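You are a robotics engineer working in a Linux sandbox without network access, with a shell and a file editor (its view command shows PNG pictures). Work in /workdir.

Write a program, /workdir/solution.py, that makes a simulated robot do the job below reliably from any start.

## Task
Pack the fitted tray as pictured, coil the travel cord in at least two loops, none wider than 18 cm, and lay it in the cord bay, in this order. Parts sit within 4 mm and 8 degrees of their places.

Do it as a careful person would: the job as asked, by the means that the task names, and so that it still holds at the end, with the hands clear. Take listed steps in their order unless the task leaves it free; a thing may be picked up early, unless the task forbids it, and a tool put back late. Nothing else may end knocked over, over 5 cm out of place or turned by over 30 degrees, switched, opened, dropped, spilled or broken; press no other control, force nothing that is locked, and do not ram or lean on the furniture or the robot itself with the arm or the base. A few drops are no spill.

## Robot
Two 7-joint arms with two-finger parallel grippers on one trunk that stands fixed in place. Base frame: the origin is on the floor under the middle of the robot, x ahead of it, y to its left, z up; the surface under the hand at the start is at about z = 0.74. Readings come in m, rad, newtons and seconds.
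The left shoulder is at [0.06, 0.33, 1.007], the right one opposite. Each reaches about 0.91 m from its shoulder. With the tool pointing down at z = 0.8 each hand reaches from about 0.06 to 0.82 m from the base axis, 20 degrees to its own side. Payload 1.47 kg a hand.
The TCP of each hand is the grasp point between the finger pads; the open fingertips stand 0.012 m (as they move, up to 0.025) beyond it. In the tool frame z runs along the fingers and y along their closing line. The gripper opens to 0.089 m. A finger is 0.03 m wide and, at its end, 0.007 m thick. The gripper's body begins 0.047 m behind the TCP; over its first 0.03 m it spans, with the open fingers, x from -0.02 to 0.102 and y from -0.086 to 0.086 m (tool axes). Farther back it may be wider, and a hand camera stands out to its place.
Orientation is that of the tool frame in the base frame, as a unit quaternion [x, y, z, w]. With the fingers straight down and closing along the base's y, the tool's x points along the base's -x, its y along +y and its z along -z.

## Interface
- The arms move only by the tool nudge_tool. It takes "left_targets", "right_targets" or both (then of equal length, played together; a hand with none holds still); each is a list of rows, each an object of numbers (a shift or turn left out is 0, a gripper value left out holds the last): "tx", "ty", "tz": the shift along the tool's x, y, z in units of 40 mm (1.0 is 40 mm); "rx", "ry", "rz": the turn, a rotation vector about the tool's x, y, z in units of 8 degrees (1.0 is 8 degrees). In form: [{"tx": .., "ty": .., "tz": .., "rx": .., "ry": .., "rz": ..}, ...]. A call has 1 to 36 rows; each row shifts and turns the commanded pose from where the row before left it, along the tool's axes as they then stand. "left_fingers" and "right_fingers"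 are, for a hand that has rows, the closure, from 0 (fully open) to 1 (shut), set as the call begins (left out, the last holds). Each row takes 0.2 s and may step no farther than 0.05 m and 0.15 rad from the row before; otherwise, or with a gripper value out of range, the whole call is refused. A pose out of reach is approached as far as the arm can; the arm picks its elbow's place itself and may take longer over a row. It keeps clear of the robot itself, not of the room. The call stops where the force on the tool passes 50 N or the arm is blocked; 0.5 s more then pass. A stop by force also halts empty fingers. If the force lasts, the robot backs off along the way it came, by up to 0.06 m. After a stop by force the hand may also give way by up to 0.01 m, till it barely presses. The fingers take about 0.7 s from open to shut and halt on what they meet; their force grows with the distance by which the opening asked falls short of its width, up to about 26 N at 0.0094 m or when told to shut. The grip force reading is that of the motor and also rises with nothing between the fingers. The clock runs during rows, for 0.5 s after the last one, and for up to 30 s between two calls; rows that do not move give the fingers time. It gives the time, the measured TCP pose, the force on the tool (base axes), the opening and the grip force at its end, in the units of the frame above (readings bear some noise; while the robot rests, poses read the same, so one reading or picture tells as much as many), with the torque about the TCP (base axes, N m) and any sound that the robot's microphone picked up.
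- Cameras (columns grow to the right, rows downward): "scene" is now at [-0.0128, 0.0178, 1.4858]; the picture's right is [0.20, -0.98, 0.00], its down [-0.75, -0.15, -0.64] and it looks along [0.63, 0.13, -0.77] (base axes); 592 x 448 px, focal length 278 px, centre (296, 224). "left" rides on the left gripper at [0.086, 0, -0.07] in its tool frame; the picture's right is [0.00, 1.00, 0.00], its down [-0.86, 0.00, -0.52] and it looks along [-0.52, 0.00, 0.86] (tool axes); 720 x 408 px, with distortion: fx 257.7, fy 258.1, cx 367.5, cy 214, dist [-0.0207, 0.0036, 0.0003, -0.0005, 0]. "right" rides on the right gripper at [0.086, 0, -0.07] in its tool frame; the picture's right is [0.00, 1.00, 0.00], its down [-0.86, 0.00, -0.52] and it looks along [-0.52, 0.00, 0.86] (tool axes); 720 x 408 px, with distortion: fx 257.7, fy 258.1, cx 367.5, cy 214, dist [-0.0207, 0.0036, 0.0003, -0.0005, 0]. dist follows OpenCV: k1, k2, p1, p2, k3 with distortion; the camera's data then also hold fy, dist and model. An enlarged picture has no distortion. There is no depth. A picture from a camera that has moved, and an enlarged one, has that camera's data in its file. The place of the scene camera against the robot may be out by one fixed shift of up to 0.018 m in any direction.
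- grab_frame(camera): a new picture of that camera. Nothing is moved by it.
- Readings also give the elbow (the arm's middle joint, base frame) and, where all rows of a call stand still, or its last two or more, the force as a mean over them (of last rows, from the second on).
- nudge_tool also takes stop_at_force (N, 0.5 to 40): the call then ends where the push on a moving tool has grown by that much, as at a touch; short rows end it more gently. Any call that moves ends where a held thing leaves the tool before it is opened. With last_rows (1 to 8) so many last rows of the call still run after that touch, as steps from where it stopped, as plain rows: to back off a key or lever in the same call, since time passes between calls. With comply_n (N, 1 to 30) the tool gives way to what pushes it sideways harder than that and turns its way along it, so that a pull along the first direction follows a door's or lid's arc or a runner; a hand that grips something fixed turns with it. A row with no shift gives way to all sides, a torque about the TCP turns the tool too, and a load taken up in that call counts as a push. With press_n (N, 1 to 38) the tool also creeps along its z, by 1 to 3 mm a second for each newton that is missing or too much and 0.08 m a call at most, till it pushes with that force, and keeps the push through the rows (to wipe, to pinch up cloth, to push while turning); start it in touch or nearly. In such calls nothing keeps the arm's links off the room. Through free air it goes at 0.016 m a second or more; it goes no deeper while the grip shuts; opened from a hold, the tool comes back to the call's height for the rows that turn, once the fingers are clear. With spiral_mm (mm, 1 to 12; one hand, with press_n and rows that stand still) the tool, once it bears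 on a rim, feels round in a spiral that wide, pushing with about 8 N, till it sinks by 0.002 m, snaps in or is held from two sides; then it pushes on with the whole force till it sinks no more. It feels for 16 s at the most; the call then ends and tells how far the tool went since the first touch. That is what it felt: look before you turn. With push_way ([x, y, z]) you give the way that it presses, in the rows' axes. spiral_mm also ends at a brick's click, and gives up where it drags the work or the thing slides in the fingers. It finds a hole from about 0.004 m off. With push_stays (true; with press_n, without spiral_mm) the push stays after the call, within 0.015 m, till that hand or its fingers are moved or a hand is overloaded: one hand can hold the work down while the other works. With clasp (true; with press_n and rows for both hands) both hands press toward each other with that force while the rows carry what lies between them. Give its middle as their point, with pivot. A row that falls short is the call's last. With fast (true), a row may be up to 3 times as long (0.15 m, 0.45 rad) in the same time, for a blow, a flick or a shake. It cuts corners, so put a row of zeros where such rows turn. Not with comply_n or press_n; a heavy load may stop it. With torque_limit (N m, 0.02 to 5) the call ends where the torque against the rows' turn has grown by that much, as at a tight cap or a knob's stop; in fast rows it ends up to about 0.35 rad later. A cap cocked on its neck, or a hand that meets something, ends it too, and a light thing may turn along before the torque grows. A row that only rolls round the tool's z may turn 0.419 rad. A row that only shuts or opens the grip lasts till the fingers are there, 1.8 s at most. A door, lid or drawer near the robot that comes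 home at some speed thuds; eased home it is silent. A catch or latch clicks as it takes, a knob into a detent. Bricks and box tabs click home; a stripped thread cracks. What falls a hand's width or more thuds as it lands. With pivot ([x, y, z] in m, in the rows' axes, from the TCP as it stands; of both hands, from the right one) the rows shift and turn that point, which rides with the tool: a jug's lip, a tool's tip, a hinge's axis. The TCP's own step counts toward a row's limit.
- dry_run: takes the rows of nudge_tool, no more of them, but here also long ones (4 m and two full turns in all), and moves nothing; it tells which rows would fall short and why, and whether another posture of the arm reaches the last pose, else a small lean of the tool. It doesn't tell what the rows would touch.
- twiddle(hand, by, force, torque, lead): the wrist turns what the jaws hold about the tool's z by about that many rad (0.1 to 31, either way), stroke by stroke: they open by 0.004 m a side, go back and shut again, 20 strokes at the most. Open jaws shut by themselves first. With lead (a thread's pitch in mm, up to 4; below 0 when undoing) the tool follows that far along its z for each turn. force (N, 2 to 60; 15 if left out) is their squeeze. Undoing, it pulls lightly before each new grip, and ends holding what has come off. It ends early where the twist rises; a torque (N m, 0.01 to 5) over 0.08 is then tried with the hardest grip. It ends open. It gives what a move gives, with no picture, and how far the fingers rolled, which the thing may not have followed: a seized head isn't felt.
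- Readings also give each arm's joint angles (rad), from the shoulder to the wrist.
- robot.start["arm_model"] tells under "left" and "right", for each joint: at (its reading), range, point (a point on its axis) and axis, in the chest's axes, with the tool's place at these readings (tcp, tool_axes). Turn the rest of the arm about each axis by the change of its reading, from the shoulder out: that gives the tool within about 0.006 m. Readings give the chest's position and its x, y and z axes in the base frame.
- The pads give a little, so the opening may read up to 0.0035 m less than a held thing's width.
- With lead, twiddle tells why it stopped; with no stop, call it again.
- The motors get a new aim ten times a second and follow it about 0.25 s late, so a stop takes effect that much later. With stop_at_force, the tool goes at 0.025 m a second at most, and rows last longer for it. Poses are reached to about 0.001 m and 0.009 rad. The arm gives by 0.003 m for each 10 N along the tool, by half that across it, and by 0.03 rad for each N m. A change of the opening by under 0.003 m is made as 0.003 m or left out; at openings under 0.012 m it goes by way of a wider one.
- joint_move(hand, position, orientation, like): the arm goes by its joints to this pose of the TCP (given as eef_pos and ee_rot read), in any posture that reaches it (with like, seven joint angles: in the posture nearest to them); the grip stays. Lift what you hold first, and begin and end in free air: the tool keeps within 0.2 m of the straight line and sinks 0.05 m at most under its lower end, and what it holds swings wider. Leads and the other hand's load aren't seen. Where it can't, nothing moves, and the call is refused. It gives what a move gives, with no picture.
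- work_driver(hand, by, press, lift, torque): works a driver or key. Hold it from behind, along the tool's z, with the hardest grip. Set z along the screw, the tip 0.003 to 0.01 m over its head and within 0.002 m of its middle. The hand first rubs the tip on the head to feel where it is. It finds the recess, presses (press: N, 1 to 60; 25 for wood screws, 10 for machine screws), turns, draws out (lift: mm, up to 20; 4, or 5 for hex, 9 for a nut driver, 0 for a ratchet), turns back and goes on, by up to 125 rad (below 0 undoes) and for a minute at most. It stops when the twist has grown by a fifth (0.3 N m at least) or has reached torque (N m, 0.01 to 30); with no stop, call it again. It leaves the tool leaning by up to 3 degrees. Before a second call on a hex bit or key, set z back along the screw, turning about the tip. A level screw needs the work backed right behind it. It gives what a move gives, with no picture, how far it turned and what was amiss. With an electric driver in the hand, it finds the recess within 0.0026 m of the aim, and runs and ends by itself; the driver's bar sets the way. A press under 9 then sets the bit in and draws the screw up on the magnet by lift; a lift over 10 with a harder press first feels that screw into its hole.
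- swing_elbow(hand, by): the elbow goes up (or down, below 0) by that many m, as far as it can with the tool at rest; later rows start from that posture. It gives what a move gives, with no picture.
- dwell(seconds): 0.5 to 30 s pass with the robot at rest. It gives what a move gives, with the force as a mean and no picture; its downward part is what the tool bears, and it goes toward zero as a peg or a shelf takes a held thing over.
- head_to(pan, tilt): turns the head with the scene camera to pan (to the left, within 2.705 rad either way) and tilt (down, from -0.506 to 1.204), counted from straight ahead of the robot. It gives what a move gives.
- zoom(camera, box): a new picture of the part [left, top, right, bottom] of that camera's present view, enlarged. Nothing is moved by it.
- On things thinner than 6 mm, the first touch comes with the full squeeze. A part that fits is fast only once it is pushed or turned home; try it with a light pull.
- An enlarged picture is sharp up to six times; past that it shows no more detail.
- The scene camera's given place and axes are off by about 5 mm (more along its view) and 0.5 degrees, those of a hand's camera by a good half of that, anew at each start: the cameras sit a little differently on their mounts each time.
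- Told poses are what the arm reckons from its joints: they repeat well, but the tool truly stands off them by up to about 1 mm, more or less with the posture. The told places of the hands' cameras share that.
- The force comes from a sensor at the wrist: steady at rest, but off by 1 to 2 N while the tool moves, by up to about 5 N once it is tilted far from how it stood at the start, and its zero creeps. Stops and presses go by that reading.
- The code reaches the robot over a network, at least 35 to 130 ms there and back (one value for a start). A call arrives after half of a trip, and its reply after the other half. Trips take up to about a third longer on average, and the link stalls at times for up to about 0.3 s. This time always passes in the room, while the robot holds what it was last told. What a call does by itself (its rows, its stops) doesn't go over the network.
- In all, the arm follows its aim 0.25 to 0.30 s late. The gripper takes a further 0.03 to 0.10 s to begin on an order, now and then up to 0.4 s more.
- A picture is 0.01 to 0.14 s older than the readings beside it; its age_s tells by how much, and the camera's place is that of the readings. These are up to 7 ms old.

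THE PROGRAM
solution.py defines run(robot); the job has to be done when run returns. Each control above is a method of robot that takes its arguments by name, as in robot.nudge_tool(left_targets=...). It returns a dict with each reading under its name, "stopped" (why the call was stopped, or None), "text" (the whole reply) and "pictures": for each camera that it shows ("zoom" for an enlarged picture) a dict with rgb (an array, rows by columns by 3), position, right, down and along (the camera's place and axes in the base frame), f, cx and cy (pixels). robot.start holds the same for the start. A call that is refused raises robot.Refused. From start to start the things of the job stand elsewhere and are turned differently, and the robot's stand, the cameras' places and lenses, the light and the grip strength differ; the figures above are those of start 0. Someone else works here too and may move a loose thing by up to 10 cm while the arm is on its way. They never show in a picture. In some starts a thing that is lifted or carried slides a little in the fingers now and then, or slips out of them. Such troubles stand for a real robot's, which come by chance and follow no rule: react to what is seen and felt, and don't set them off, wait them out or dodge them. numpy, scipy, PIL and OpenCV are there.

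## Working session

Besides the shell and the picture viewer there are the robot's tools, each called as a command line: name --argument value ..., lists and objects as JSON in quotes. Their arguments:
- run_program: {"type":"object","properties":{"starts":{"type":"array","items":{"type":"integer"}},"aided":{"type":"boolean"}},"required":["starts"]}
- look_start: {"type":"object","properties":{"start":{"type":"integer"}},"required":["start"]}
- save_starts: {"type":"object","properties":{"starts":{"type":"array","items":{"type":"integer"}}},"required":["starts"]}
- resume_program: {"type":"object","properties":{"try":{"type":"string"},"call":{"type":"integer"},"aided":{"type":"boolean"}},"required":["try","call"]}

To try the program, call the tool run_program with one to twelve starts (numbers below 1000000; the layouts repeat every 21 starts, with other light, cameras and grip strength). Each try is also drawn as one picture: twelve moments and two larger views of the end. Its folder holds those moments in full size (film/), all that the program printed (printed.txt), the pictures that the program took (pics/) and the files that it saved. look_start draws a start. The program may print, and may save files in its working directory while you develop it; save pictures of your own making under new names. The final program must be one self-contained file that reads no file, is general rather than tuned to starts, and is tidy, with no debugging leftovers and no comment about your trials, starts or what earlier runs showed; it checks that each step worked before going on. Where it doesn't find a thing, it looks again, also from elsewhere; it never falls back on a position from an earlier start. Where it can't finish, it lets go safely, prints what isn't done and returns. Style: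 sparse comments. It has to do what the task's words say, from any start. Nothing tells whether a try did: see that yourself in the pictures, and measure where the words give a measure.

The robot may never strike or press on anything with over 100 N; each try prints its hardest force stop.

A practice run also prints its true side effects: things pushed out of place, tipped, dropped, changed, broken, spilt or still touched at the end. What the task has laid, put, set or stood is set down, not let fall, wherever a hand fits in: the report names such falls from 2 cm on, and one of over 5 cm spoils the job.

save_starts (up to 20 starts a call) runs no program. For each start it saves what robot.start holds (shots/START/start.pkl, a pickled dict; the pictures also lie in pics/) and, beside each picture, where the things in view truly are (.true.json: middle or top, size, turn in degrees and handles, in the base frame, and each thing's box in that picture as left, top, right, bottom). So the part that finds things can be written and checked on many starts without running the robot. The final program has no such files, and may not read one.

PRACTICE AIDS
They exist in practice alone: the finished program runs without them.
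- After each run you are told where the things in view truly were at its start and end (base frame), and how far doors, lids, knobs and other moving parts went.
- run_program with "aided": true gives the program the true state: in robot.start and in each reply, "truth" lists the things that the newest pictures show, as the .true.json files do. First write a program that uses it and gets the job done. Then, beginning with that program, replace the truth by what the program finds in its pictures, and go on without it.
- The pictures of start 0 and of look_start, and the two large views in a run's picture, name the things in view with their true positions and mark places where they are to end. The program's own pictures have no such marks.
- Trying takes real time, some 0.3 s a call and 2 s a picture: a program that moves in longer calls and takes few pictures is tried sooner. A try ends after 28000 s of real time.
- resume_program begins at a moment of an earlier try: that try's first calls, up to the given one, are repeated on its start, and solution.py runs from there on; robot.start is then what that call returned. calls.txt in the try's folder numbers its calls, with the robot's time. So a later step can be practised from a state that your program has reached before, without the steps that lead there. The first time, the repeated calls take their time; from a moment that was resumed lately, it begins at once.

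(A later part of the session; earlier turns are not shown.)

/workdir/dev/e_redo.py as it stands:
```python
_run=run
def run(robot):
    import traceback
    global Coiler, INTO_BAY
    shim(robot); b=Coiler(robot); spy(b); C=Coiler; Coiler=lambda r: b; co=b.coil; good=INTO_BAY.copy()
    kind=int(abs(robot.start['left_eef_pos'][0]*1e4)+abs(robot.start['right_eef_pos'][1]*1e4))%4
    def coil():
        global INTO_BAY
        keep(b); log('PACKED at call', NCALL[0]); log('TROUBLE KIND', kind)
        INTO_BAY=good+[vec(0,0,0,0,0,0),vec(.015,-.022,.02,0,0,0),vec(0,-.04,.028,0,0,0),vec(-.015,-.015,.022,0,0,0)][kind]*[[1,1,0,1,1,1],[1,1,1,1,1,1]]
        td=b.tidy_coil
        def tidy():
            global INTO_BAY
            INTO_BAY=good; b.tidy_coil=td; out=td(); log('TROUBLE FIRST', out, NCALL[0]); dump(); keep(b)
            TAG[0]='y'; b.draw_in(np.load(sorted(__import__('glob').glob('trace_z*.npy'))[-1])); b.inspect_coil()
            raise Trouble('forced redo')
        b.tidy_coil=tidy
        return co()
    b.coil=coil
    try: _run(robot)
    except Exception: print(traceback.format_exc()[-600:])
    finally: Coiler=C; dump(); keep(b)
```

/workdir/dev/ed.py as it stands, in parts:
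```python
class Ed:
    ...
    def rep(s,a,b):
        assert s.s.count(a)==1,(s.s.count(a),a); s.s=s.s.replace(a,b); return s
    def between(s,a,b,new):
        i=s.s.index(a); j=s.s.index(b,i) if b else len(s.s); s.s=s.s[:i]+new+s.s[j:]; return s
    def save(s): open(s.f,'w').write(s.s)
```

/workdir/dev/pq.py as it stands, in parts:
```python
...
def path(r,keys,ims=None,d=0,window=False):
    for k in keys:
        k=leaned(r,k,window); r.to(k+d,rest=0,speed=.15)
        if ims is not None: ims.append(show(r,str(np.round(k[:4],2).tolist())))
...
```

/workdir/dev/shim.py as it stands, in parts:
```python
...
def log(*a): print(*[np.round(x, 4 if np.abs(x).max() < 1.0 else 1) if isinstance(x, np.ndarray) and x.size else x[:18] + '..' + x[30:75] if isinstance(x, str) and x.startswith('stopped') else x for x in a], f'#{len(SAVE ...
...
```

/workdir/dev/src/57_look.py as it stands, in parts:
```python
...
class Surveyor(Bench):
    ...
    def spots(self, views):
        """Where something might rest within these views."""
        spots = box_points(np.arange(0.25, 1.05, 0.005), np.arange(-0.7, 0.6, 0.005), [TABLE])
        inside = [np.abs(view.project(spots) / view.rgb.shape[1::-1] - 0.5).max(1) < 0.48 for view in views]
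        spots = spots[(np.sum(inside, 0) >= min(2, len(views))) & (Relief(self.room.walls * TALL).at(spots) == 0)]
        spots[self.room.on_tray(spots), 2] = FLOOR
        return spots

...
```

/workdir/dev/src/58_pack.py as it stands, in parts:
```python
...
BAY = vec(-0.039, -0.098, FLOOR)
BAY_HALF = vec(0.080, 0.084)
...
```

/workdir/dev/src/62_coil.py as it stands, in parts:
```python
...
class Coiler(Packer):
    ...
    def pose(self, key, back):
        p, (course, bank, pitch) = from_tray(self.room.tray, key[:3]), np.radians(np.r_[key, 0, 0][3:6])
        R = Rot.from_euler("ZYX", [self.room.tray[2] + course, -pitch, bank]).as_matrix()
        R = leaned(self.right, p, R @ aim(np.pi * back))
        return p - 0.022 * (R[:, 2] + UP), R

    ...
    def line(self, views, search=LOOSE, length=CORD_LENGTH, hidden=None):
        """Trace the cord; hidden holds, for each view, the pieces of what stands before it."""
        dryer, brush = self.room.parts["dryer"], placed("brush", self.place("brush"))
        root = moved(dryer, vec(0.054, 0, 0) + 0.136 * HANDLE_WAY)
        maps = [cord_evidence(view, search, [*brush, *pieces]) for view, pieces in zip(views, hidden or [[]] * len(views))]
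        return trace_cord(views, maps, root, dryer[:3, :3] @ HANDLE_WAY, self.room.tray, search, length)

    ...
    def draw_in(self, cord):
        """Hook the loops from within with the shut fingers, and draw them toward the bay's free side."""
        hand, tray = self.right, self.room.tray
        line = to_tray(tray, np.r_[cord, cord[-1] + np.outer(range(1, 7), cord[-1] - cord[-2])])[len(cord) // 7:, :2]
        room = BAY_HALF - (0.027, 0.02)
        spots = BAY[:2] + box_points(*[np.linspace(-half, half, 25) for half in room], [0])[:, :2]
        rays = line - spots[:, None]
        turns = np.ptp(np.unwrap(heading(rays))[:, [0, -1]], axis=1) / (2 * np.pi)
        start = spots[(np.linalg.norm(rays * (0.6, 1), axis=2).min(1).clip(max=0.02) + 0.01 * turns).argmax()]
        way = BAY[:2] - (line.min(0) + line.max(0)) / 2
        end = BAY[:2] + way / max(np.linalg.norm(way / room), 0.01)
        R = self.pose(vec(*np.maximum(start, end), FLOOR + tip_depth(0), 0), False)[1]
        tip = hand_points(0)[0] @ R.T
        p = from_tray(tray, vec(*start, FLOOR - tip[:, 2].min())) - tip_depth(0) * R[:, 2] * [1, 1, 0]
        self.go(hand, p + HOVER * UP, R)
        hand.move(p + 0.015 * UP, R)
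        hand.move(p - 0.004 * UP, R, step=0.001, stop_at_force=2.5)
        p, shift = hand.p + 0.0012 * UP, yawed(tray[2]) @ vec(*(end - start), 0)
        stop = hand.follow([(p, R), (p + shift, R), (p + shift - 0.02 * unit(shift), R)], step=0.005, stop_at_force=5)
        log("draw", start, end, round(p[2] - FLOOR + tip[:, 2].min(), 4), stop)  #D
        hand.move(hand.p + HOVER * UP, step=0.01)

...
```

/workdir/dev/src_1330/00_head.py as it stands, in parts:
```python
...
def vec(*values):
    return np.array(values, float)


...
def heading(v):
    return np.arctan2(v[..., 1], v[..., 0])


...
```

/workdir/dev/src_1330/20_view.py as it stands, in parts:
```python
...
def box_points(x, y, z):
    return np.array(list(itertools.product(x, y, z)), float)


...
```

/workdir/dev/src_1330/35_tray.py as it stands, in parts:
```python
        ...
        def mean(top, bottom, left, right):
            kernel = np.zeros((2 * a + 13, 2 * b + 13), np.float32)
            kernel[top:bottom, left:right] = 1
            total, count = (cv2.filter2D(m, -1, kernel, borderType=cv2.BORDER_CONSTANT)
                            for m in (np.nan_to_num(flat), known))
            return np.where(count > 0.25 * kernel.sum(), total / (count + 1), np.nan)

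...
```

View /tmp/a.png

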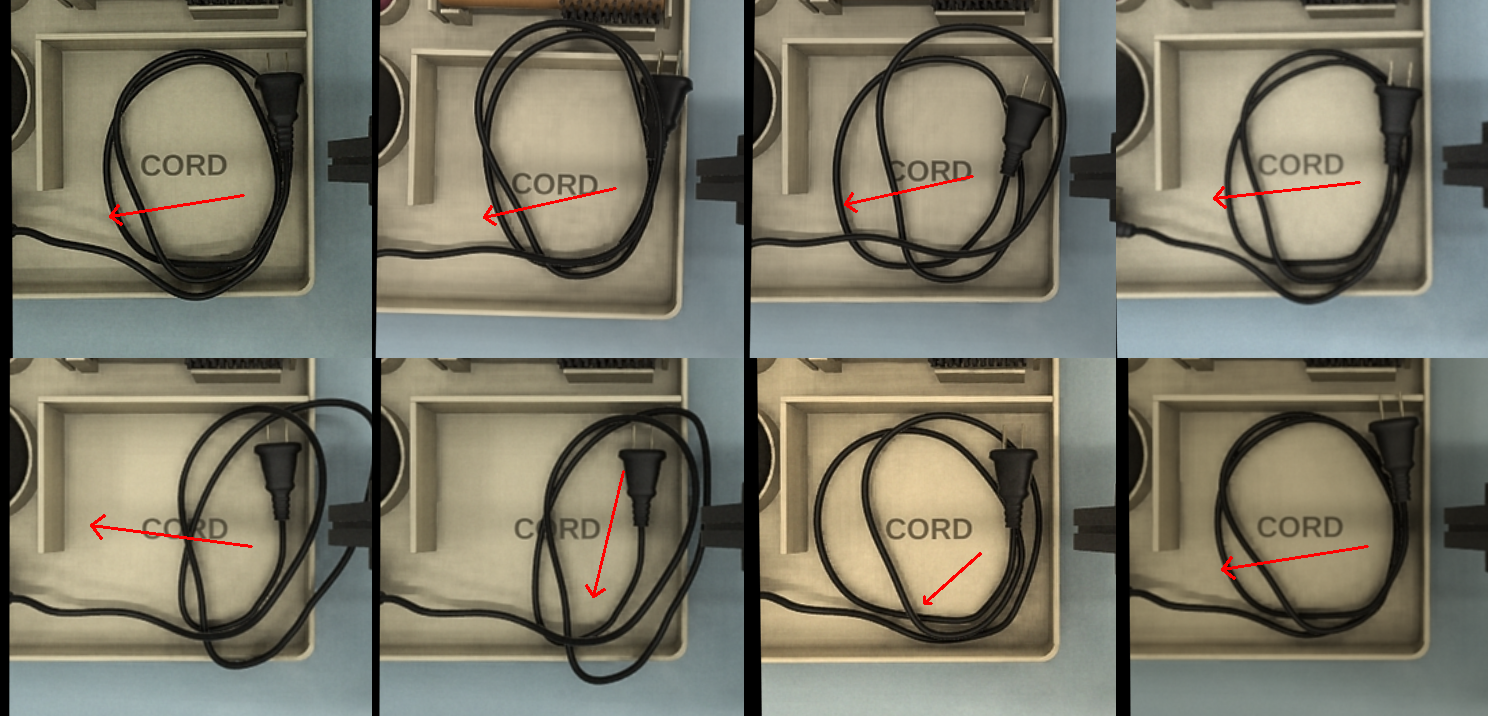

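```bash
cd /workdir && python3 - <<'E'
import sys; sys.path.insert(0,'dev')
from ed import Ed
e=Ed('62_coil.py')
e.between("        room = BAY_HALF - (0.027, 0.02)","        R = self.pose(vec(*np.maximum",'''        spots = BAY[:2] + box_points(np.arange(-0.04, 0.03, 0.004), np.arange(-0.064, 0, 0.004), [0])[:, :2]
        rays = line - spots[:, None]
        turns = np.ptp(np.unwrap(heading(rays))[:, [0, -1]], axis=1) / (2 * np.pi)
        room = np.linalg.norm(rays * (0.6, 1), axis=2).min(1).clip(max=0.02)
        start = spots[(room + 0.01 * turns - 0.3 * np.linalg.norm(spots - spots.mean(0), axis=1)).argmax()]
        end = BAY[:2] + (np.clip(BAY[0] - np.ptp(line[:, 0]) / 2 - line[:, 0].min(), -0.015, 0.015), 0.064)
''').rep("and draw them toward the bay's free side.","and draw them to the bay's left side.").save()
E
python3 dev/t_dr.py | cut -c1-100; sh dev/mk.sh dev/e_redo.py
```

```text
20 0 [ 0.623  0.058 -0.01 ] lean 0.0 miss 0.0 clear [0.0032, 0.0032] 0.061
45 0 [0.683 0.058 0.018] lean 0.0 miss 0.0 clear [0.0032, 0.0032] 0.061
45 4 [0.683 0.058 0.018] lean 0.0 miss 0.0 clear [0.0032, 0.0032] 0.061
55 0 [ 0.622  0.107 -0.017] lean 0.0 miss 0.0 clear [0.0032, 0.0032] 0.067
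63 0 [ 0.626  0.111 -0.002] lean 0.0 miss 0.0 clear [0.0032, 0.0032] 0.061
63 1 [ 0.626  0.111 -0.002] lean 0.0 miss 0.0 clear [0.0032, 0.0032] 0.061
68 0 [ 0.673  0.06  -0.005] lean 0.0 miss 0.0 clear [0.0032, 0.0032] 0.061
69 0 [ 0.625  0.108 -0.003] lean 0.0 miss 0.0 clear [0.0032, 0.0032] 0.061
```

View /tmp/a.png

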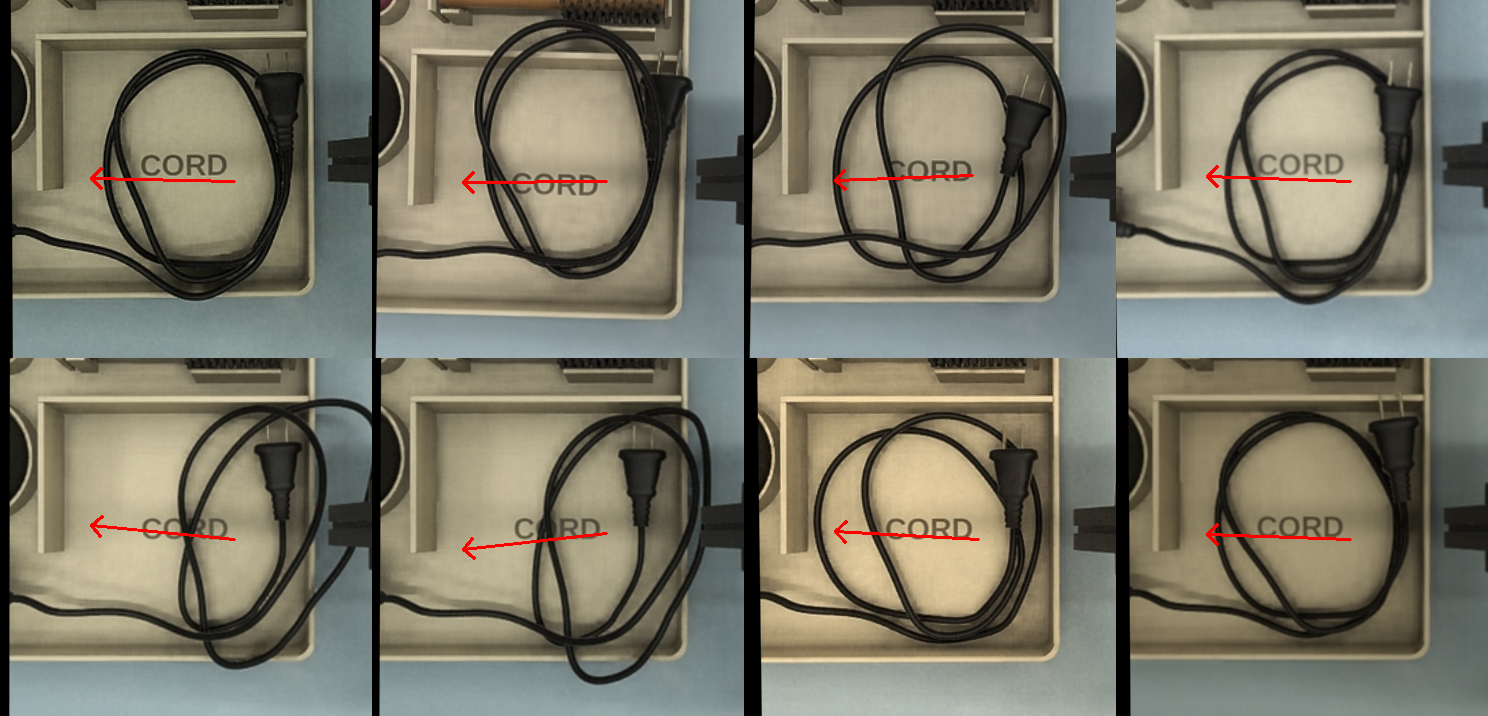

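run_program --starts '[45,63,61,43,46,37,44,67,69,50,52,54]' --aided true

```text
start 45: the program ran to its end; ended at 1081 s after 581 calls; force stops 0; side effects: none; picture: runs/063_start45/film.png
truly, at the start (base frame, m): blue travel dryer middle [0.781, 0.403, 0.761], turned -92.0 degrees; diffuser bowl middle [0.731, -0.362, 0.768], turned 95.0 degrees; styling nozzle middle [0.595, -0.205, 0.767], turned -115.0 degrees; plug adapter middle [0.934, -0.312, 0.76], turned 179.0 degrees; heat spray middle [0.594, -0.291, 0.775], turned -167.0 degrees; round brush middle [0.814, -0.281, 0.755], turned -91.0 degrees; heat spray cap middle [0.565, -0.367, 0.752], turned 139.0 degrees; travel cord middle [0.561, 0.208, 0.743]; cord bay top [0.636, -0.038, 0.745], turned -90.0 degrees; travel dryer plug middle [0.515, -0.273, 0.748], turned -180.0 degrees; fitted tray middle [0.675, 0.06, 0.762], turned -90.0 degrees; lint filter middle [0.55, -0.49, 0.749], turned -90.0 degrees; motor carrier middle [0.65, -0.48, 0.752], turned -90.0 degrees
truly, at the end (base frame, m): blue travel dryer middle [0.646, 0.144, 0.781], turned -90.0 degrees; diffuser bowl middle [0.688, 0.104, 0.773], turned 95.0 degrees; styling nozzle middle [0.767, 0.207, 0.772], turned -91.0 degrees; plug adapter middle [0.766, 0.141, 0.765], turned -90.0 degrees; heat spray middle [0.768, 0.085, 0.78], turned 152.0 degrees; round brush middle [0.763, -0.038, 0.761], turned -90.0 degrees; heat spray cap middle [0.768, 0.085, 0.807], turned 141.0 degrees; travel cord middle [0.631, -0.034, 0.758]; cord bay top [0.639, -0.042, 0.745], turned -90.0 degrees; lint filter middle [0.55, -0.49, 0.749], turned -90.0 degrees; filter cap middle [0.55, -0.58, 0.752], turned -90.0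 degrees
forced redo
the plug lies too near a wall of the tray
the plug lies too near a wall of the tray
the plug lies too near a wall of the tray
Stopped because the cord could not be coiled. Not done: cord

start 63: the program ran to its end; ended at 1258 s after 669 calls; force stops 0; side effects: none; picture: runs/063_start63/film.png
truly, at the start (base frame, m): blue travel dryer middle [0.731, 0.453, 0.761], turned -92.0 degrees; diffuser bowl middle [0.6, -0.26, 0.768], turned -70.0 degrees; styling nozzle middle [0.854, -0.149, 0.767], turned 129.0 degrees; plug adapter middle [0.645, -0.136, 0.76], turned -63.0 degrees; heat spray middle [0.748, -0.352, 0.775], turned 129.0 degrees; round brush middle [0.758, -0.195, 0.755], turned -85.0 degrees; heat spray cap middle [0.511, -0.308, 0.752], turned -66.0 degrees; travel cord middle [0.511, 0.258, 0.743]; cord bay top [0.586, 0.012, 0.745], turned -90.0 degrees; travel dryer plug middle [0.465, -0.223, 0.748], turned -180.0 degrees; lint filter middle [0.5, -0.44, 0.749], turned -90.0 degrees; motor carrier middle [0.6, -0.43, 0.752], turned -90.0 degrees; fitted tray middle [0.625, 0.11, 0.762], turned -90.0 degrees; filter cap middle [0.5, -0.53, 0.752], turned -90.0 degrees
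truly, at the end (base frame, m): blue travel dryer middle [0.464, -0.145, 0.781], turned -54.0 degrees; diffuser bowl middle [0.517, -0.155, 0.773], turned -19.0 degrees; styling nozzle middle [0.524, -0.027, 0.772], turned 125.0 degrees; plug adapter middle [0.56, -0.079, 0.765], turned -55.0 degrees; heat spray middle [0.595, -0.126, 0.78], turned -120.0 degrees; round brush middle [0.663, -0.231, 0.761], turned -55.0 degrees; heat spray cap middle [0.595, -0.126, 0.807], turned -15.0 degrees; travel cord middle [0.363, -0.301, 0.757]; cord bay top [0.562, -0.303, 0.745], turned -55.0 degrees; travel dryer plug middle [0.377, -0.288, 0.761], turned -37.0 degrees; lint filter middle [0.5, -0.44, 0.749], turned -90.0 degrees; filter cap middle [0.5, -0.53, 0.752], turned -90.0 degrees; fan rotor middle [0.6, -0.53, 0.753], turned -90.0 degrees; motor carrier middle [0.617, -0.468, 0.752], turned -66.0 degrees
forced redo
the plug is nowhere to be seen
the plug is nowhere to be seen
the plug is nowhere to be seen
Stopped because the cord could not be coiled. Not done: cord

start 61: the program ran to its end; ended at 1543 s after 800 calls; force stops 0; side effects: none; picture: runs/063_start61/film.png
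truly, at the start (base frame, m): blue travel dryer middle [0.781, 0.403, 0.761], turned -92.0 degrees; diffuser bowl middle [0.713, -0.306, 0.768], turned -70.0 degrees; styling nozzle middle [0.658, -0.204, 0.767], turned -78.0 degrees; plug adapter middle [0.882, -0.173, 0.76], turned -19.0 degrees; heat spray middle [0.595, -0.349, 0.775], turned 21.0 degrees; round brush middle [0.83, -0.288, 0.755], turned -105.0 degrees; heat spray cap middle [0.754, -0.433, 0.752], turned 81.0 degrees; travel cord middle [0.561, 0.207, 0.743]; cord bay top [0.636, -0.038, 0.745], turned -90.0 degrees; travel dryer plug middle [0.514, -0.273, 0.748], turned -180.0 degrees; lint filter middle [0.55, -0.49, 0.749], turned -90.0 degrees; motor carrier middle [0.65, -0.48, 0.752], turned -90.0 degrees; mica sleeve middle [0.75, -0.49, 0.771], turned -90.0 degrees; filter cap middle [0.55, -0.58, 0.752], turned -90.0 degrees; fan rotor middle [0.65, -0.58, 0.753], turned -90.0 degrees; heater coil middle [0.75, -0.58, 0.769], turned -90.0 degrees
truly, at the end (base frame, m): blue travel dryer middle [0.649, 0.135, 0.781], turned -92.0 degrees; diffuser bowl middle [0.688, 0.093, 0.773], turned -57.0 degrees; styling nozzle middle [0.772, 0.192, 0.772], turned -92.0 degrees; plug adapter middle [0.77, 0.125, 0.765], turned -92.0 degrees; heat spray middle [0.768, 0.069, 0.78], turned 35.0 degrees; round brush middle [0.759, -0.055, 0.761], turned -93.0 degrees; heat spray cap middle [0.768, 0.069, 0.807], turned 64.0 degrees; travel cord middle [0.545, -0.174, 0.761]; cord bay top [0.634, -0.052, 0.745], turned -92.0 degrees; filter cap middle [0.551, -0.58, 0.752], turned -92.0 degrees; lint filter middle [0.624, -0.496, 0.749], turned -71.0 degrees
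the brush had to be put back
forced redo
the plug has been moved
the plug has been moved
the plug has been moved
Stopped because the cord could not be coiled. Not done: cord

start 43: the program ran to its end; ended at 962 s after 526 calls; force stops 0; side effects: none; picture: runs/063_start43/film.png
truly, at the start (base frame, m): blue travel dryer middle [0.731, 0.453, 0.761], turned -92.0 degrees; diffuser bowl middle [0.622, -0.186, 0.768], turned -131.0 degrees; styling nozzle middle [0.857, -0.168, 0.767], turned 81.0 degrees; plug adapter middle [0.474, -0.304, 0.76], turned -165.0 degrees; heat spray middle [0.68, -0.355, 0.775], turned -170.0 degrees; round brush middle [0.755, -0.218, 0.755], turned -90.0 degrees; heat spray cap middle [0.633, -0.273, 0.752], turned 91.0 degrees; travel cord middle [0.511, 0.258, 0.743]; cord bay top [0.586, 0.012, 0.745], turned -90.0 degrees; filter cap middle [0.5, -0.53, 0.752], turned -90.0 degrees; lint filter middle [0.5, -0.44, 0.749], turned -90.0 degrees; outlet grille middle [0.495, -0.85, 0.749], turned -90.0 degrees; fan rotor middle [0.6, -0.53, 0.753], turned -90.0 degrees; fitted tray middle [0.625, 0.11, 0.762], turned -90.0 degrees; motor carrier middle [0.6, -0.43, 0.752], turned -90.0 degrees
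truly, at the end (base frame, m): blue travel dryer middle [0.595, 0.189, 0.781], turned -87.0 degrees; diffuser bowl middle [0.636, 0.151, 0.773], turned -112.0 degrees; styling nozzle middle [0.714, 0.255, 0.772], turned 90.0 degrees; plug adapter middle [0.714, 0.189, 0.765], turned -89.0 degrees; heat spray middle [0.716, 0.132, 0.78], turned -109.0 degrees; round brush middle [0.712, 0.008, 0.76], turned -90.0 degrees; heat spray cap middle [0.716, 0.132, 0.807], turned 122.0 degrees; travel cord middle [0.582, -0.001, 0.754]; cord bay top [0.588, 0.004, 0.745], turned -89.0 degrees; lint filter middle [0.5, -0.44, 0.749], turned -90.0 degrees; filter cap middle [0.5, -0.53, 0.752], turned -90.0 degrees; motor carrier middle [0.6, -0.43, 0.752], turned -90.0 degrees; fan rotor middle [0.6, -0.53, 0.753], turned -90.0 degrees
the adapter slipped out of the fingers
forced redo
the plug lies too near a wall of the tray
the plug lies too near a wall of the tray
the plug lies too near a wall of the tray
Stopped because the cord could not be coiled. Not done: cord

start 46: the program ran to its end; ended at 1509 s after 821 calls; force stops 0; side effects: none; picture: runs/063_start46/film.png
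truly, at the start (base frame, m): blue travel dryer middle [0.781, 0.403, 0.761], turned -92.0 degrees; diffuser bowl middle [0.88, -0.361, 0.768], turned -34.0 degrees; styling nozzle middle [0.568, -0.386, 0.767], turned -30.0 degrees; plug adapter middle [0.682, -0.306, 0.76], turned -17.0 degrees; heat spray middle [0.744, -0.415, 0.775], turned -62.0 degrees; round brush middle [0.748, -0.27, 0.755], turned -91.0 degrees; heat spray cap middle [0.588, -0.256, 0.752], turned -99.0 degrees; travel cord middle [0.561, 0.208, 0.743]; cord bay top [0.636, -0.038, 0.745], turned -90.0 degrees; travel dryer plug middle [0.515, -0.273, 0.748], turned -180.0 degrees; fitted tray middle [0.675, 0.06, 0.762], turned -90.0 degrees; lint filter middle [0.55, -0.49, 0.749], turned -90.0 degrees
truly, at the end (base frame, m): blue travel dryer middle [0.645, 0.152, 0.781], turned -89.0 degrees; diffuser bowl middle [0.685, 0.112, 0.773], turned -4.0 degrees; styling nozzle middle [0.764, 0.212, 0.772], turned -91.0 degrees; plug adapter middle [0.765, 0.148, 0.765], turned -90.0 degrees; heat spray middle [0.764, 0.092, 0.78], turned -2.0 degrees; round brush middle [0.762, -0.032, 0.761], turned -90.0 degrees; heat spray cap middle [0.764, 0.092, 0.807], turned -99.0 degrees; travel cord middle [0.557, -0.206, 0.763]; cord bay top [0.636, -0.035, 0.745], turned -90.0 degrees; lint filter middle [0.55, -0.49, 0.749], turned -90.0 degrees; filter cap middle [0.55, -0.58, 0.752], turned -90.0 degrees
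forced redo
the plug is nowhere to be seen
the plug has been moved
there is no clear way for the right hand
Stopped because the cord could not be coiled. Not done: cord

start 37: the program ran to its end; ended at 1694 s after 884 calls; force stops 0; side effects: none; picture: runs/063_start37/film.png
truly, at the start (base frame, m): blue travel dryer middle [0.731, 0.403, 0.761], turned -92.0 degrees; diffuser bowl middle [0.849, -0.205, 0.768], turned -71.0 degrees; styling nozzle middle [0.407, -0.372, 0.767], turned -173.0 degrees; plug adapter middle [0.572, -0.27, 0.76], turned -60.0 degrees; heat spray middle [0.68, -0.224, 0.775], turned 29.0 degrees; round brush middle [0.759, -0.255, 0.755], turned -90.0 degrees; heat spray cap middle [0.812, -0.332, 0.752], turned 171.0 degrees; travel cord middle [0.511, 0.208, 0.743]; cord bay top [0.586, -0.038, 0.745], turned -90.0 degrees; fitted tray middle [0.625, 0.06, 0.762], turned -90.0 degrees; filter cap middle [0.5, -0.58, 0.752], turned -90.0 degrees; lint filter middle [0.5, -0.49, 0.749], turned -90.0 degrees
truly, at the end (base frame, m): blue travel dryer middle [0.593, 0.143, 0.781], turned -89.0 degrees; diffuser bowl middle [0.636, 0.104, 0.773], turned -69.0 degrees; styling nozzle middle [0.712, 0.209, 0.772], turned -88.0 degrees; plug adapter middle [0.714, 0.143, 0.765], turned -88.0 degrees; heat spray middle [0.717, 0.086, 0.78], turned 106.0 degrees; round brush middle [0.717, -0.039, 0.76], turned -88.0 degrees; heat spray cap middle [0.717, 0.086, 0.807], turned -157.0 degrees; travel cord middle [0.435, -0.116, 0.764]; cord bay top [0.59, -0.043, 0.745], turned -89.0 degrees; lint filter middle [0.5, -0.49, 0.749], turned -90.0 degrees; filter cap middle [0.5, -0.58, 0.752], turned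 -90.0 degrees; motor carrier middle [0.6, -0.48, 0.752], turned -90.0 degrees; fan rotor middle [0.6, -0.58, 0.753], turned -90.0 degrees
forced redo
the cord does not stay in a loop
the cord does not stay in a loop
the plug has been moved
Stopped because the cord could not be coiled. Not done: cord

start 44: the program ran to its end; ended at 1379 s after 699 calls; force stops 0; side effects: none; picture: runs/063_start44/film.png
truly, at the start (base frame, m): blue travel dryer middle [0.731, 0.403, 0.761], turned -92.0 degrees; diffuser bowl middle [0.557, -0.265, 0.768], turned -88.0 degrees; styling nozzle middle [0.661, -0.195, 0.767], turned -99.0 degrees; plug adapter middle [0.889, -0.184, 0.76], turned 78.0 degrees; heat spray middle [0.707, -0.405, 0.775], turned -59.0 degrees; round brush middle [0.737, -0.246, 0.755], turned -88.0 degrees; heat spray cap middle [0.797, -0.196, 0.752], turned 58.0 degrees; travel cord middle [0.511, 0.208, 0.743]; cord bay top [0.586, -0.038, 0.745], turned -90.0 degrees; travel dryer plug middle [0.465, -0.273, 0.748], turned -180.0 degrees; fitted tray middle [0.625, 0.06, 0.762], turned -90.0 degrees; lint filter middle [0.5, -0.49, 0.749], turned -90.0 degrees
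truly, at the end (base frame, m): blue travel dryer middle [0.594, 0.143, 0.781], turned -89.0 degrees; diffuser bowl middle [0.635, 0.102, 0.773], turned -88.0 degrees; styling nozzle middle [0.714, 0.205, 0.772], turned -90.0 degrees; plug adapter middle [0.713, 0.14, 0.765], turned 90.0 degrees; heat spray middle [0.714, 0.082, 0.78], turned 32.0 degrees; round brush middle [0.709, -0.042, 0.761], turned -90.0 degrees; heat spray cap middle [0.714, 0.082, 0.807], turned 73.0 degrees; travel cord middle [0.411, -0.21, 0.759]; cord bay top [0.586, -0.044, 0.745], turned -90.0 degrees; mica sleeve middle [0.427, -0.261, 0.771], turned 85.0 degrees; lint filter middle [0.5, -0.49, 0.749], turned -90.0 degrees; motor carrier middle [0.485, -0.329, 0.752], turned -41.0 degrees; filter cap middle [0.484, -0.578, 0.752], turned -85.0 degrees; travel dryer plug middle [0.29, -0.229, 0.754], turned -98.0 degrees; fan rotor middle [0.475, -0.277, 0.753], turned 96.0 degrees
forced redo
the grip on the plug is wrong
the plug lies too near a wall of the tray
the cord does not stay in a loop
Stopped because the cord could not be coiled. Not done: cord

start 67: the program ran to its end; ended at 1389 s after 763 calls; force stops 0; side effects: none; picture: runs/063_start67/film.png
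truly, at the start (base frame, m): blue travel dryer middle [0.781, 0.403, 0.761], turned -92.0 degrees; diffuser bowl middle [0.88, -0.361, 0.768], turned -34.0 degrees; styling nozzle middle [0.568, -0.386, 0.767], turned -30.0 degrees; plug adapter middle [0.682, -0.306, 0.76], turned -17.0 degrees; heat spray middle [0.744, -0.415, 0.775], turned -62.0 degrees; round brush middle [0.748, -0.27, 0.755], turned -91.0 degrees; heat spray cap middle [0.588, -0.256, 0.752], turned -99.0 degrees; travel cord middle [0.561, 0.208, 0.743]; cord bay top [0.636, -0.038, 0.745], turned -90.0 degrees; travel dryer plug middle [0.515, -0.273, 0.748], turned -180.0 degrees; motor carrier middle [0.65, -0.48, 0.752], turned -90.0 degrees; lint filter middle [0.55, -0.49, 0.749], turned -90.0 degrees; mica sleeve middle [0.75, -0.49, 0.771], turned -90.0 degrees; filter cap middle [0.55, -0.58, 0.752], turned -90.0 degrees; fan rotor middle [0.65, -0.58, 0.753], turned -90.0 degrees; heater coil middle [0.75, -0.58, 0.769], turned -90.0 degrees
truly, at the end (base frame, m): blue travel dryer middle [0.629, 0.099, 0.781], turned -75.0 degrees; diffuser bowl middle [0.675, 0.071, 0.773], turned 17.0 degrees; styling nozzle middle [0.732, 0.188, 0.772], turned -76.0 degrees; plug adapter middle [0.747, 0.123, 0.765], turned -78.0 degrees; heat spray middle [0.758, 0.069, 0.78], turned -65.0 degrees; round brush middle [0.78, -0.053, 0.761], turned -77.0 degrees; heat spray cap middle [0.758, 0.069, 0.807], turned -41.0 degrees; travel cord middle [0.498, -0.02, 0.756]; cord bay top [0.66, -0.083, 0.745], turned -77.0 degrees; lint filter middle [0.55, -0.49, 0.749], turned -90.0 degrees; filter cap middle [0.55, -0.58, 0.752], turned -90.0 degrees
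the grip on the diffuser is wrong
the diffuser had to be put back
the cord does not stay in a loop
the cord does not stay in a loop
the plug lies too near a wall of the tray
the cord does not stay in a loop
Stopped because the cord could not be coiled. Not done: cord

start 69: the program ran to its end; ended at 1296 s after 703 calls; force stops 0; side effects: none; picture: runs/063_start69/film.png
truly, at the start (base frame, m): blue travel dryer middle [0.731, 0.453, 0.761], turned -92.0 degrees; diffuser bowl middle [0.549, -0.151, 0.768], turned -70.0 degrees; styling nozzle middle [0.921, -0.183, 0.767], turned -130.0 degrees; plug adapter middle [0.396, -0.276, 0.76], turned 6.0 degrees; heat spray middle [0.603, -0.252, 0.775], turned 179.0 degrees; round brush middle [0.754, -0.233, 0.755], turned -89.0 degrees; heat spray cap middle [0.623, -0.361, 0.752], turned -149.0 degrees; travel cord middle [0.511, 0.258, 0.743]; cord bay top [0.586, 0.012, 0.745], turned -90.0 degrees; travel dryer plug middle [0.465, -0.223, 0.748], turned -180.0 degrees; motor carrier middle [0.6, -0.43, 0.752], turned -90.0 degrees; lint filter middle [0.5, -0.44, 0.749], turned -90.0 degrees; mica sleeve middle [0.7, -0.44, 0.771], turned -90.0 degrees; fitted tray middle [0.625, 0.11, 0.762], turned -90.0 degrees; fan rotor middle [0.6, -0.53, 0.753], turned -90.0 degrees; filter cap middle [0.5, -0.53, 0.752], turned -90.0 degrees
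truly, at the end (base frame, m): blue travel dryer middle [0.593, 0.201, 0.781], turned -92.0 degrees; diffuser bowl middle [0.632, 0.157, 0.773], turned -71.0 degrees; styling nozzle middle [0.715, 0.258, 0.772], turned -93.0 degrees; plug adapter middle [0.714, 0.193, 0.765], turned 89.0 degrees; heat spray middle [0.712, 0.135, 0.78], turned 148.0 degrees; round brush middle [0.706, 0.011, 0.761], turned -91.0 degrees; heat spray cap middle [0.712, 0.135, 0.807], turned -164.0 degrees; travel cord middle [0.456, -0.111, 0.758]; cord bay top [0.58, 0.012, 0.745], turned -91.0 degrees; lint filter middle [0.494, -0.406, 0.749], turned -94.0 degrees; filter cap middle [0.511, -0.477, 0.752], turned -63.0 degrees; motor carrier middle [0.606, -0.422, 0.752], turned -105.0 degrees; fan rotor middle [0.6, -0.53, 0.753], turned -90.0 degrees
forced redo
the plug has been moved
the grip on the plug is wrong
the grip on the plug is wrong
Stopped because the cord could not be coiled. Not done: cord

start 50: the program ran to its end; ended at 1570 s after 833 calls; force stops 0; side effects: ds cord is still touched; picture: runs/063_start50/film.png
truly, at the start (base frame, m): blue travel dryer middle [0.731, 0.403, 0.761], turned -92.0 degrees; diffuser bowl middle [0.659, -0.245, 0.768], turned 88.0 degrees; styling nozzle middle [0.829, -0.227, 0.767], turned 167.0 degrees; plug adapter middle [0.547, -0.178, 0.76], turned -80.0 degrees; heat spray middle [0.556, -0.372, 0.775], turned -35.0 degrees; round brush middle [0.759, -0.255, 0.755], turned -90.0 degrees; heat spray cap middle [0.727, -0.39, 0.752], turned 15.0 degrees; travel cord middle [0.511, 0.208, 0.743]; cord bay top [0.586, -0.038, 0.745], turned -90.0 degrees; filter cap middle [0.5, -0.58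, 0.752], turned -90.0 degrees; fitted tray middle [0.625, 0.06, 0.762], turned -90.0 degrees; lint filter middle [0.5, -0.49, 0.749], turned -90.0 degrees; fan rotor middle [0.6, -0.58, 0.753], turned -90.0 degrees; outlet grille middle [0.495, -0.9, 0.749], turned -90.0 degrees; motor carrier middle [0.6, -0.48, 0.752], turned -90.0 degrees; fan motor middle [0.59, -0.9, 0.771], turned -90.0 degrees
truly, at the end (base frame, m): blue travel dryer middle [0.593, 0.148, 0.781], turned -89.0 degrees; diffuser bowl middle [0.634, 0.106, 0.773], turned 84.0 degrees; styling nozzle middle [0.712, 0.209, 0.772], turned -86.0 degrees; plug adapter middle [0.713, 0.142, 0.765], turned -90.0 degrees; heat spray middle [0.714, 0.087, 0.78], turned -35.0 degrees; round brush middle [0.709, -0.036, 0.761], turned -90.0 degrees; heat spray cap middle [0.714, 0.087, 0.807], turned 60.0 degrees; travel cord middle [0.417, -0.263, 0.883]; cord bay top [0.585, -0.04, 0.745], turned -90.0 degrees; travel dryer plug middle [0.292, -0.409, 1.029], turned 73.0 degrees; filter cap middle [0.502, -0.581, 0.752], turned -93.0 degrees; lint filter middle [0.432, -0.174, 0.749], turned 86.0 degrees
forced redo
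the plug is nowhere to be seen
the cord does not stay in a loop
the plug is nowhere to be seen
Stopped because the cord could not be coiled. Not done: cord

start 52: the program ran to its end; ended at 1489 s after 741 calls; force stops 0; side effects: none; picture: runs/063_start52/film.png
truly, at the start (base frame, m): blue travel dryer middle [0.731, 0.453, 0.761], turned -92.0 degrees; diffuser bowl middle [0.618, -0.211, 0.768], turned 171.0 degrees; styling nozzle middle [0.914, -0.169, 0.767], turned -166.0 degrees; plug adapter middle [0.529, -0.276, 0.76], turned 6.0 degrees; heat spray middle [0.369, -0.21, 0.775], turned -81.0 degrees; round brush middle [0.736, -0.207, 0.755], turned -87.0 degrees; heat spray cap middle [0.544, -0.343, 0.752], turned -55.0 degrees; travel cord middle [0.511, 0.258, 0.743]; cord bay top [0.586, 0.012, 0.745], turned -90.0 degrees; travel dryer plug middle [0.465, -0.223, 0.748], turned -180.0 degrees; fitted tray middle [0.625, 0.11, 0.762], turned -90.0 degrees; lint filter middle [0.5, -0.44, 0.749], turned -90.0 degrees; motor carrier middle [0.6, -0.43, 0.752], turned -90.0 degrees
truly, at the end (base frame, m): blue travel dryer middle [0.594, 0.2, 0.781], turned -91.0 degrees; diffuser bowl middle [0.633, 0.157, 0.773], turned -174.0 degrees; styling nozzle middle [0.714, 0.26, 0.772], turned -90.0 degrees; plug adapter middle [0.713, 0.193, 0.765], turned 90.0 degrees; heat spray middle [0.714, 0.137, 0.78], turned -81.0 degrees; round brush middle [0.708, 0.012, 0.761], turned -90.0 degrees; heat spray cap middle [0.714, 0.137, 0.807], turned -26.0 degrees; travel cord middle [0.5, -0.264, 0.763]; cord bay top [0.583, 0.011, 0.745], turned -90.0 degrees; filter cap middle [0.541, -0.474, 0.752], turned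 -38.0 degrees; lint filter middle [0.587, -0.448, 0.749], turned -49.0 degrees; motor carrier middle [0.62, -0.41, 0.752], turned -91.0 degrees
forced redo
the cord stays twisted
the plug has been moved
there is no clear way for the right hand
Stopped because the cord could not be coiled. Not done: cord

start 54: the program ran to its end; ended at 1408 s after 739 calls; force stops 0; side effects: none; picture: runs/063_start54/film.png
truly, at the start (base frame, m): blue travel dryer middle [0.731, 0.403, 0.761], turned -92.0 degrees; diffuser bowl middle [0.62, -0.274, 0.768], turned -87.0 degrees; styling nozzle middle [0.833, -0.231, 0.767], turned -122.0 degrees; plug adapter middle [0.457, -0.399, 0.76], turned 71.0 degrees; heat spray middle [0.573, -0.383, 0.775], turned 20.0 degrees; round brush middle [0.759, -0.227, 0.755], turned -92.0 degrees; heat spray cap middle [0.662, -0.194, 0.752], turned 82.0 degrees; travel cord middle [0.511, 0.208, 0.743]; cord bay top [0.586, -0.038, 0.745], turned -90.0 degrees; travel dryer plug middle [0.465, -0.273, 0.748], turned -180.0 degrees; fitted tray middle [0.625, 0.06, 0.762], turned -90.0 degrees; lint filter middle [0.5, -0.49, 0.749], turned -90.0 degrees; motor carrier middle [0.6, -0.48, 0.752], turned -90.0 degrees
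truly, at the end (base frame, m): blue travel dryer middle [0.609, 0.157, 0.781], turned -84.0 degrees; diffuser bowl middle [0.651, 0.122, 0.773], turned -83.0 degrees; styling nozzle middle [0.724, 0.228, 0.772], turned -83.0 degrees; plug adapter middle [0.728, 0.163, 0.765], turned 93.0 degrees; heat spray middle [0.733, 0.107, 0.78], turned 25.0 degrees; round brush middle [0.734, -0.017, 0.76], turned -86.0 degrees; heat spray cap middle [0.733, 0.107, 0.807], turned 104.0 degrees; travel cord middle [0.647, -0.128, 0.766]; cord bay top [0.611, -0.028, 0.745], turned -86.0 degrees; lint filter middle [0.5, -0.49, 0.749], turned -90.0 degrees; filter cap middle [0.5, -0.58, 0.752], turned -90.0 degrees; motor carrier middle [0.6, -0.48, 0.752], turned -90.0 degrees; fan rotor middle [0.6, -0.58, 0.753], turned -90.0 degrees
the nozzle has been moved
forced redo
the hand with the cord was stopped in row 22 (right hand): the held thing left the tool; the commanded pose is now the measured one
the plug lies too near a wall of the tray
the plug lies too near a wall of the tray
Stopped because the cord could not be coiled. Not done: cord
```

```bash
cd /workdir
cat > dev/sum.sh <<'E'
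for d in runs/$1_*; do echo "== ${d#runs/} $(awk '/PACKED/{f=1} /FIRST/{f=0} f' $d/log.txt | grep -E '^trace' | tail -n +2 | sed -E 's/.*\] ([0-9.]+) ([0-9.]+) \[([0-9.]+) *\] \[([0-9.]+) *\] \[.*\] \[(.*)\] \[(.*)\].*/(f\3 t\4 a\6)/' | head -4 | cut -c1-40| tr '\n' ' ')"; awk '/PACKED/{f=1} f; /FIRST/{f=0}' $d/log.txt | grep -E '^(touch|pinch|lead |coiled|tuck|draw|straddle|TROUBLE|strays)' | awk '{if($1=="pinch")printf "%s%d/%d ",($4>0?"~":""),$2*10000,$3; else if($1=="touch") printf "T%s ",substr($2,4); else if($1=="lead") printf "L "; else if($1=="straddle") printf "S(%s,%s) ",$2*1000,$3*1000;else if($1=="tuck") printf "TUCK "; else if($1=="draw") printf "DRAW "; else if($1=="strays") printf "s%s ",$2; else if($1=="TROUBLE") {sub("TROUBLE ","!"); printf "%s ",$0}; if($1=="coiled?") printf "C[%s o%d] ",$5,$(NF-2)*1000}' | cut -c1-520; echo; done | grep .
E
sh dev/sum.sh 063; awk '/PACKED/{f=1} f' runs/063_start67/log.txt | cut -c1-170 | head -24
```

```text
== 063_start37 (f0.6269 t0.0639 a86.7) 
!KIND 2 #83 T404 47/22 ~47/21 S(-47,12) T404 84/21 ~84/21 88/12 ~88/13 ~88/13 ~88/12 88/13 ~84/13 ~84/13 ~84/13 84/14 ~84/13 ~84/13 ~84/13 84/17 ~80/22 ~80/21 84/13 ~84/14 ~84/14 ~84/14 84/22 ~84/21 L s0 C[2.22 o23] DRAW C[2.22 o16] TUCK C[2.21 o1] !FIRST True 503 #119 
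== 063_start43 (f0.6309 t0.0619 a85.1) 
!KIND 2 #87 T405 47/15 ~47/23 ~47/22 S(-38,12) T405 47/23 ~45/22 L s0 C[2.29 o14] TUCK C[2.25 o1] !FIRST True 454 #119 
== 063_start44 (f0.6209 t0.0659 a85.2) 
!KIND 1 #78 T404 59/12 ~49/27 ~49/28 S(-36,12) T405 46/25 ~46/27 L s0 C[2.31 o9] TUCK C[2.31 o0] !FIRST True 428 #111 
== 063_start45 (f0.6249 t0.0639 a86.7) 
!KIND 3 #88 T404 64/9 ~64/9 ~64/8 ~64/8 47/21 ~47/21 S(-44,12) T404 80/11 ~80/11 ~80/11 ~80/11 80/18 ~76/20 ~76/20 84/15 ~84/15 ~84/15 ~84/15 84/20 ~84/20 84/20 ~80/21 84/16 ~80/20 ~80/20 84/19 ~84/20 L s0 C[2.25 o19] DRAW C[2.19 o26] TUCK C[2.23 o0] !FIRST True 527 #124 
== 063_start46 (f0.6328 t0.0579 a86.7) 
!KIND 0 #83 T404 47/21 ~47/21 S(-36,12) T405 68/1 ~44/21 ~44/22 L s0 C[2.29 o0] !FIRST True 433 #111 
== 063_start50 (f0.6309 t0.0619 a85.2) 
!KIND 1 #83 T4 50/28 ~50/27 S(-40,12) T4 43/28 ~43/27 L s0 C[2.32 o13] TUCK C[2.32 o2] !FIRST True 448 #113 
== 063_start52 (f0.6249 t0.0659 a86.7) 
!KIND 0 #78 T405 47/27 ~47/28 S(-36,12) T406 43/27 ~43/27 L s0 C[2.25 o9] TUCK C[2.31 o0] !FIRST True 426 #110 
== 063_start54 (f0.6269 t0.0619 a81.4) 
!KIND 1 #93 T404 47/25 ~45/26 S(-41,12) T408 75/23 ~75/25 ~75/26 72/22 ~69/25 ~69/25 84/10 ~75/17 ~75/17 84/12 ~84/13 ~84/12 ~84/12 84/20 ~81/26 ~81/25 75/23 ~75/25 ~75/25 81/26 ~81/25 L s0 C[2.31 o19] DRAW C[2.29 o0] !FIRST True 519 #128 
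== 063_start61 (f0.6269 t0.0599 a91.9) 
!KIND 1 #111 T405 47/22 ~47/21 S(-40,12) T406 47/22 ~44/21 L s0 C[2.31 o17] DRAW C[2.35 o0] !FIRST True 547 #143 
== 063_start63 (f0.6269 t0.0619 a81.5) 
!KIND 0 #78 T405 47/22 ~47/21 S(-48,12) T405 80/18 ~80/22 ~80/21 84/13 ~84/16 ~84/16 ~84/16 88/8 ~84/15 ~84/16 ~84/16 88/8 ~84/16 ~84/16 ~84/16 84/19 ~80/21 ~80/21 84/18 ~80/21 ~80/22 80/22 ~80/22 L s0 C[2.26 o0] !FIRST True 444 #106 
== 063_start67 trace 0.53 0.13 end [-0.1234 -0.0465  0. trace 0.49 0.11 end [-0.1845  0.1173  0. trace 0.5 0.18 end [-0.1738  0.0988  0.7 trace 0.51 0.17 end [-0.0893  0.1031  0. 
!KIND 3 #125 !the cord does not stay in a loop 525 #142 !the cord does not stay in a loop 630 #167 !the plug lies too near a wall of the tray 686 #182 !the cord does not stay in a loop 762 #201 
== 063_start69 (f0.6328 t0.0559 a86.7) 
!KIND 3 #83 T402 47/28 ~44/28 S(-37,12) T403 44/27 ~44/27 L s0 C[2.32 o7] TUCK C[2.21 o0] !FIRST True 449 #115 
PACKED at call 455 #125
TROUBLE KIND 3 #125
plug? [-0.2112  0.4244  0.749 ] 0.0 0.0 #129
plug at [-0.1361 -0.4115  0.749 ] -74.0 0.62 #131
trace 0.48 0.22 end [-0.1489  0.489   0.7455] -177.0 -74.0 #131
plug [ 0.2692 -0.1616  0.    ] 0.78 #132
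stroke None [ 0.1 -0.4  0.8 40. ] [0.1 0.7 1.1] 0.3 [-0.1  0.9  0.1  1.2 -0.1  1.  -0.6] 0.0261 #132
plug at [ 0.0632 -0.3933  0.749 ] 22.0 0.5 #134
plug [-0.0475 -0.3997  0.    ] 0.88 #135
stroke None [ -0.3  -0.2   0.8 244. ] [-1.4 -1.3  0. ] 0.4 [-0.5 -0.1  1.2  2.7  0.3  0.5 -0.7] 0.0264 #135
plug? [-0.0931 -0.0222  0.754 ] 42.0 0.15 #139
plug? [-0.3514 -0.2368  0.749 ] 34.0 0.25 #140
plug at [-0.0825 -0.0282  0.754 ] 105.0 0.33 #142
trace 0.53 0.13 end [-0.1234 -0.0465  0.7657] -301.0 105.0 #142
TROUBLE the cord does not stay in a loop 525 #142
plug? [-0.1697  0.0735  0.749 ] -148.0 0.05 #146
plug at [-0.3487 -0.235   0.749 ] -123.0 0.5 #147
trace 0.49 0.11 end [-0.1845  0.1173  0.7437] -234.0 237.0 #147
unwind 236.85928470111995 1.0 29.17998384974709 #147
plug [-0.085   0.2828  0.    ] 0.85 #148
stroke None [-0.2 -0.4  0.8 29.2] [0.4 1.8 1.6] 0.6 [-0.1  0.2  0.1  2.4 -0.   0.5  2.7] 0.0257 #148
plug? [-0.1525  0.0947  0.749 ] 41.0 0.05 #152
plug? [ 0.0187 -0.0212  0.754 ] 76.0 0.19 #154
via park: joint_move was refused: it found no way there; nothing moved #154
```

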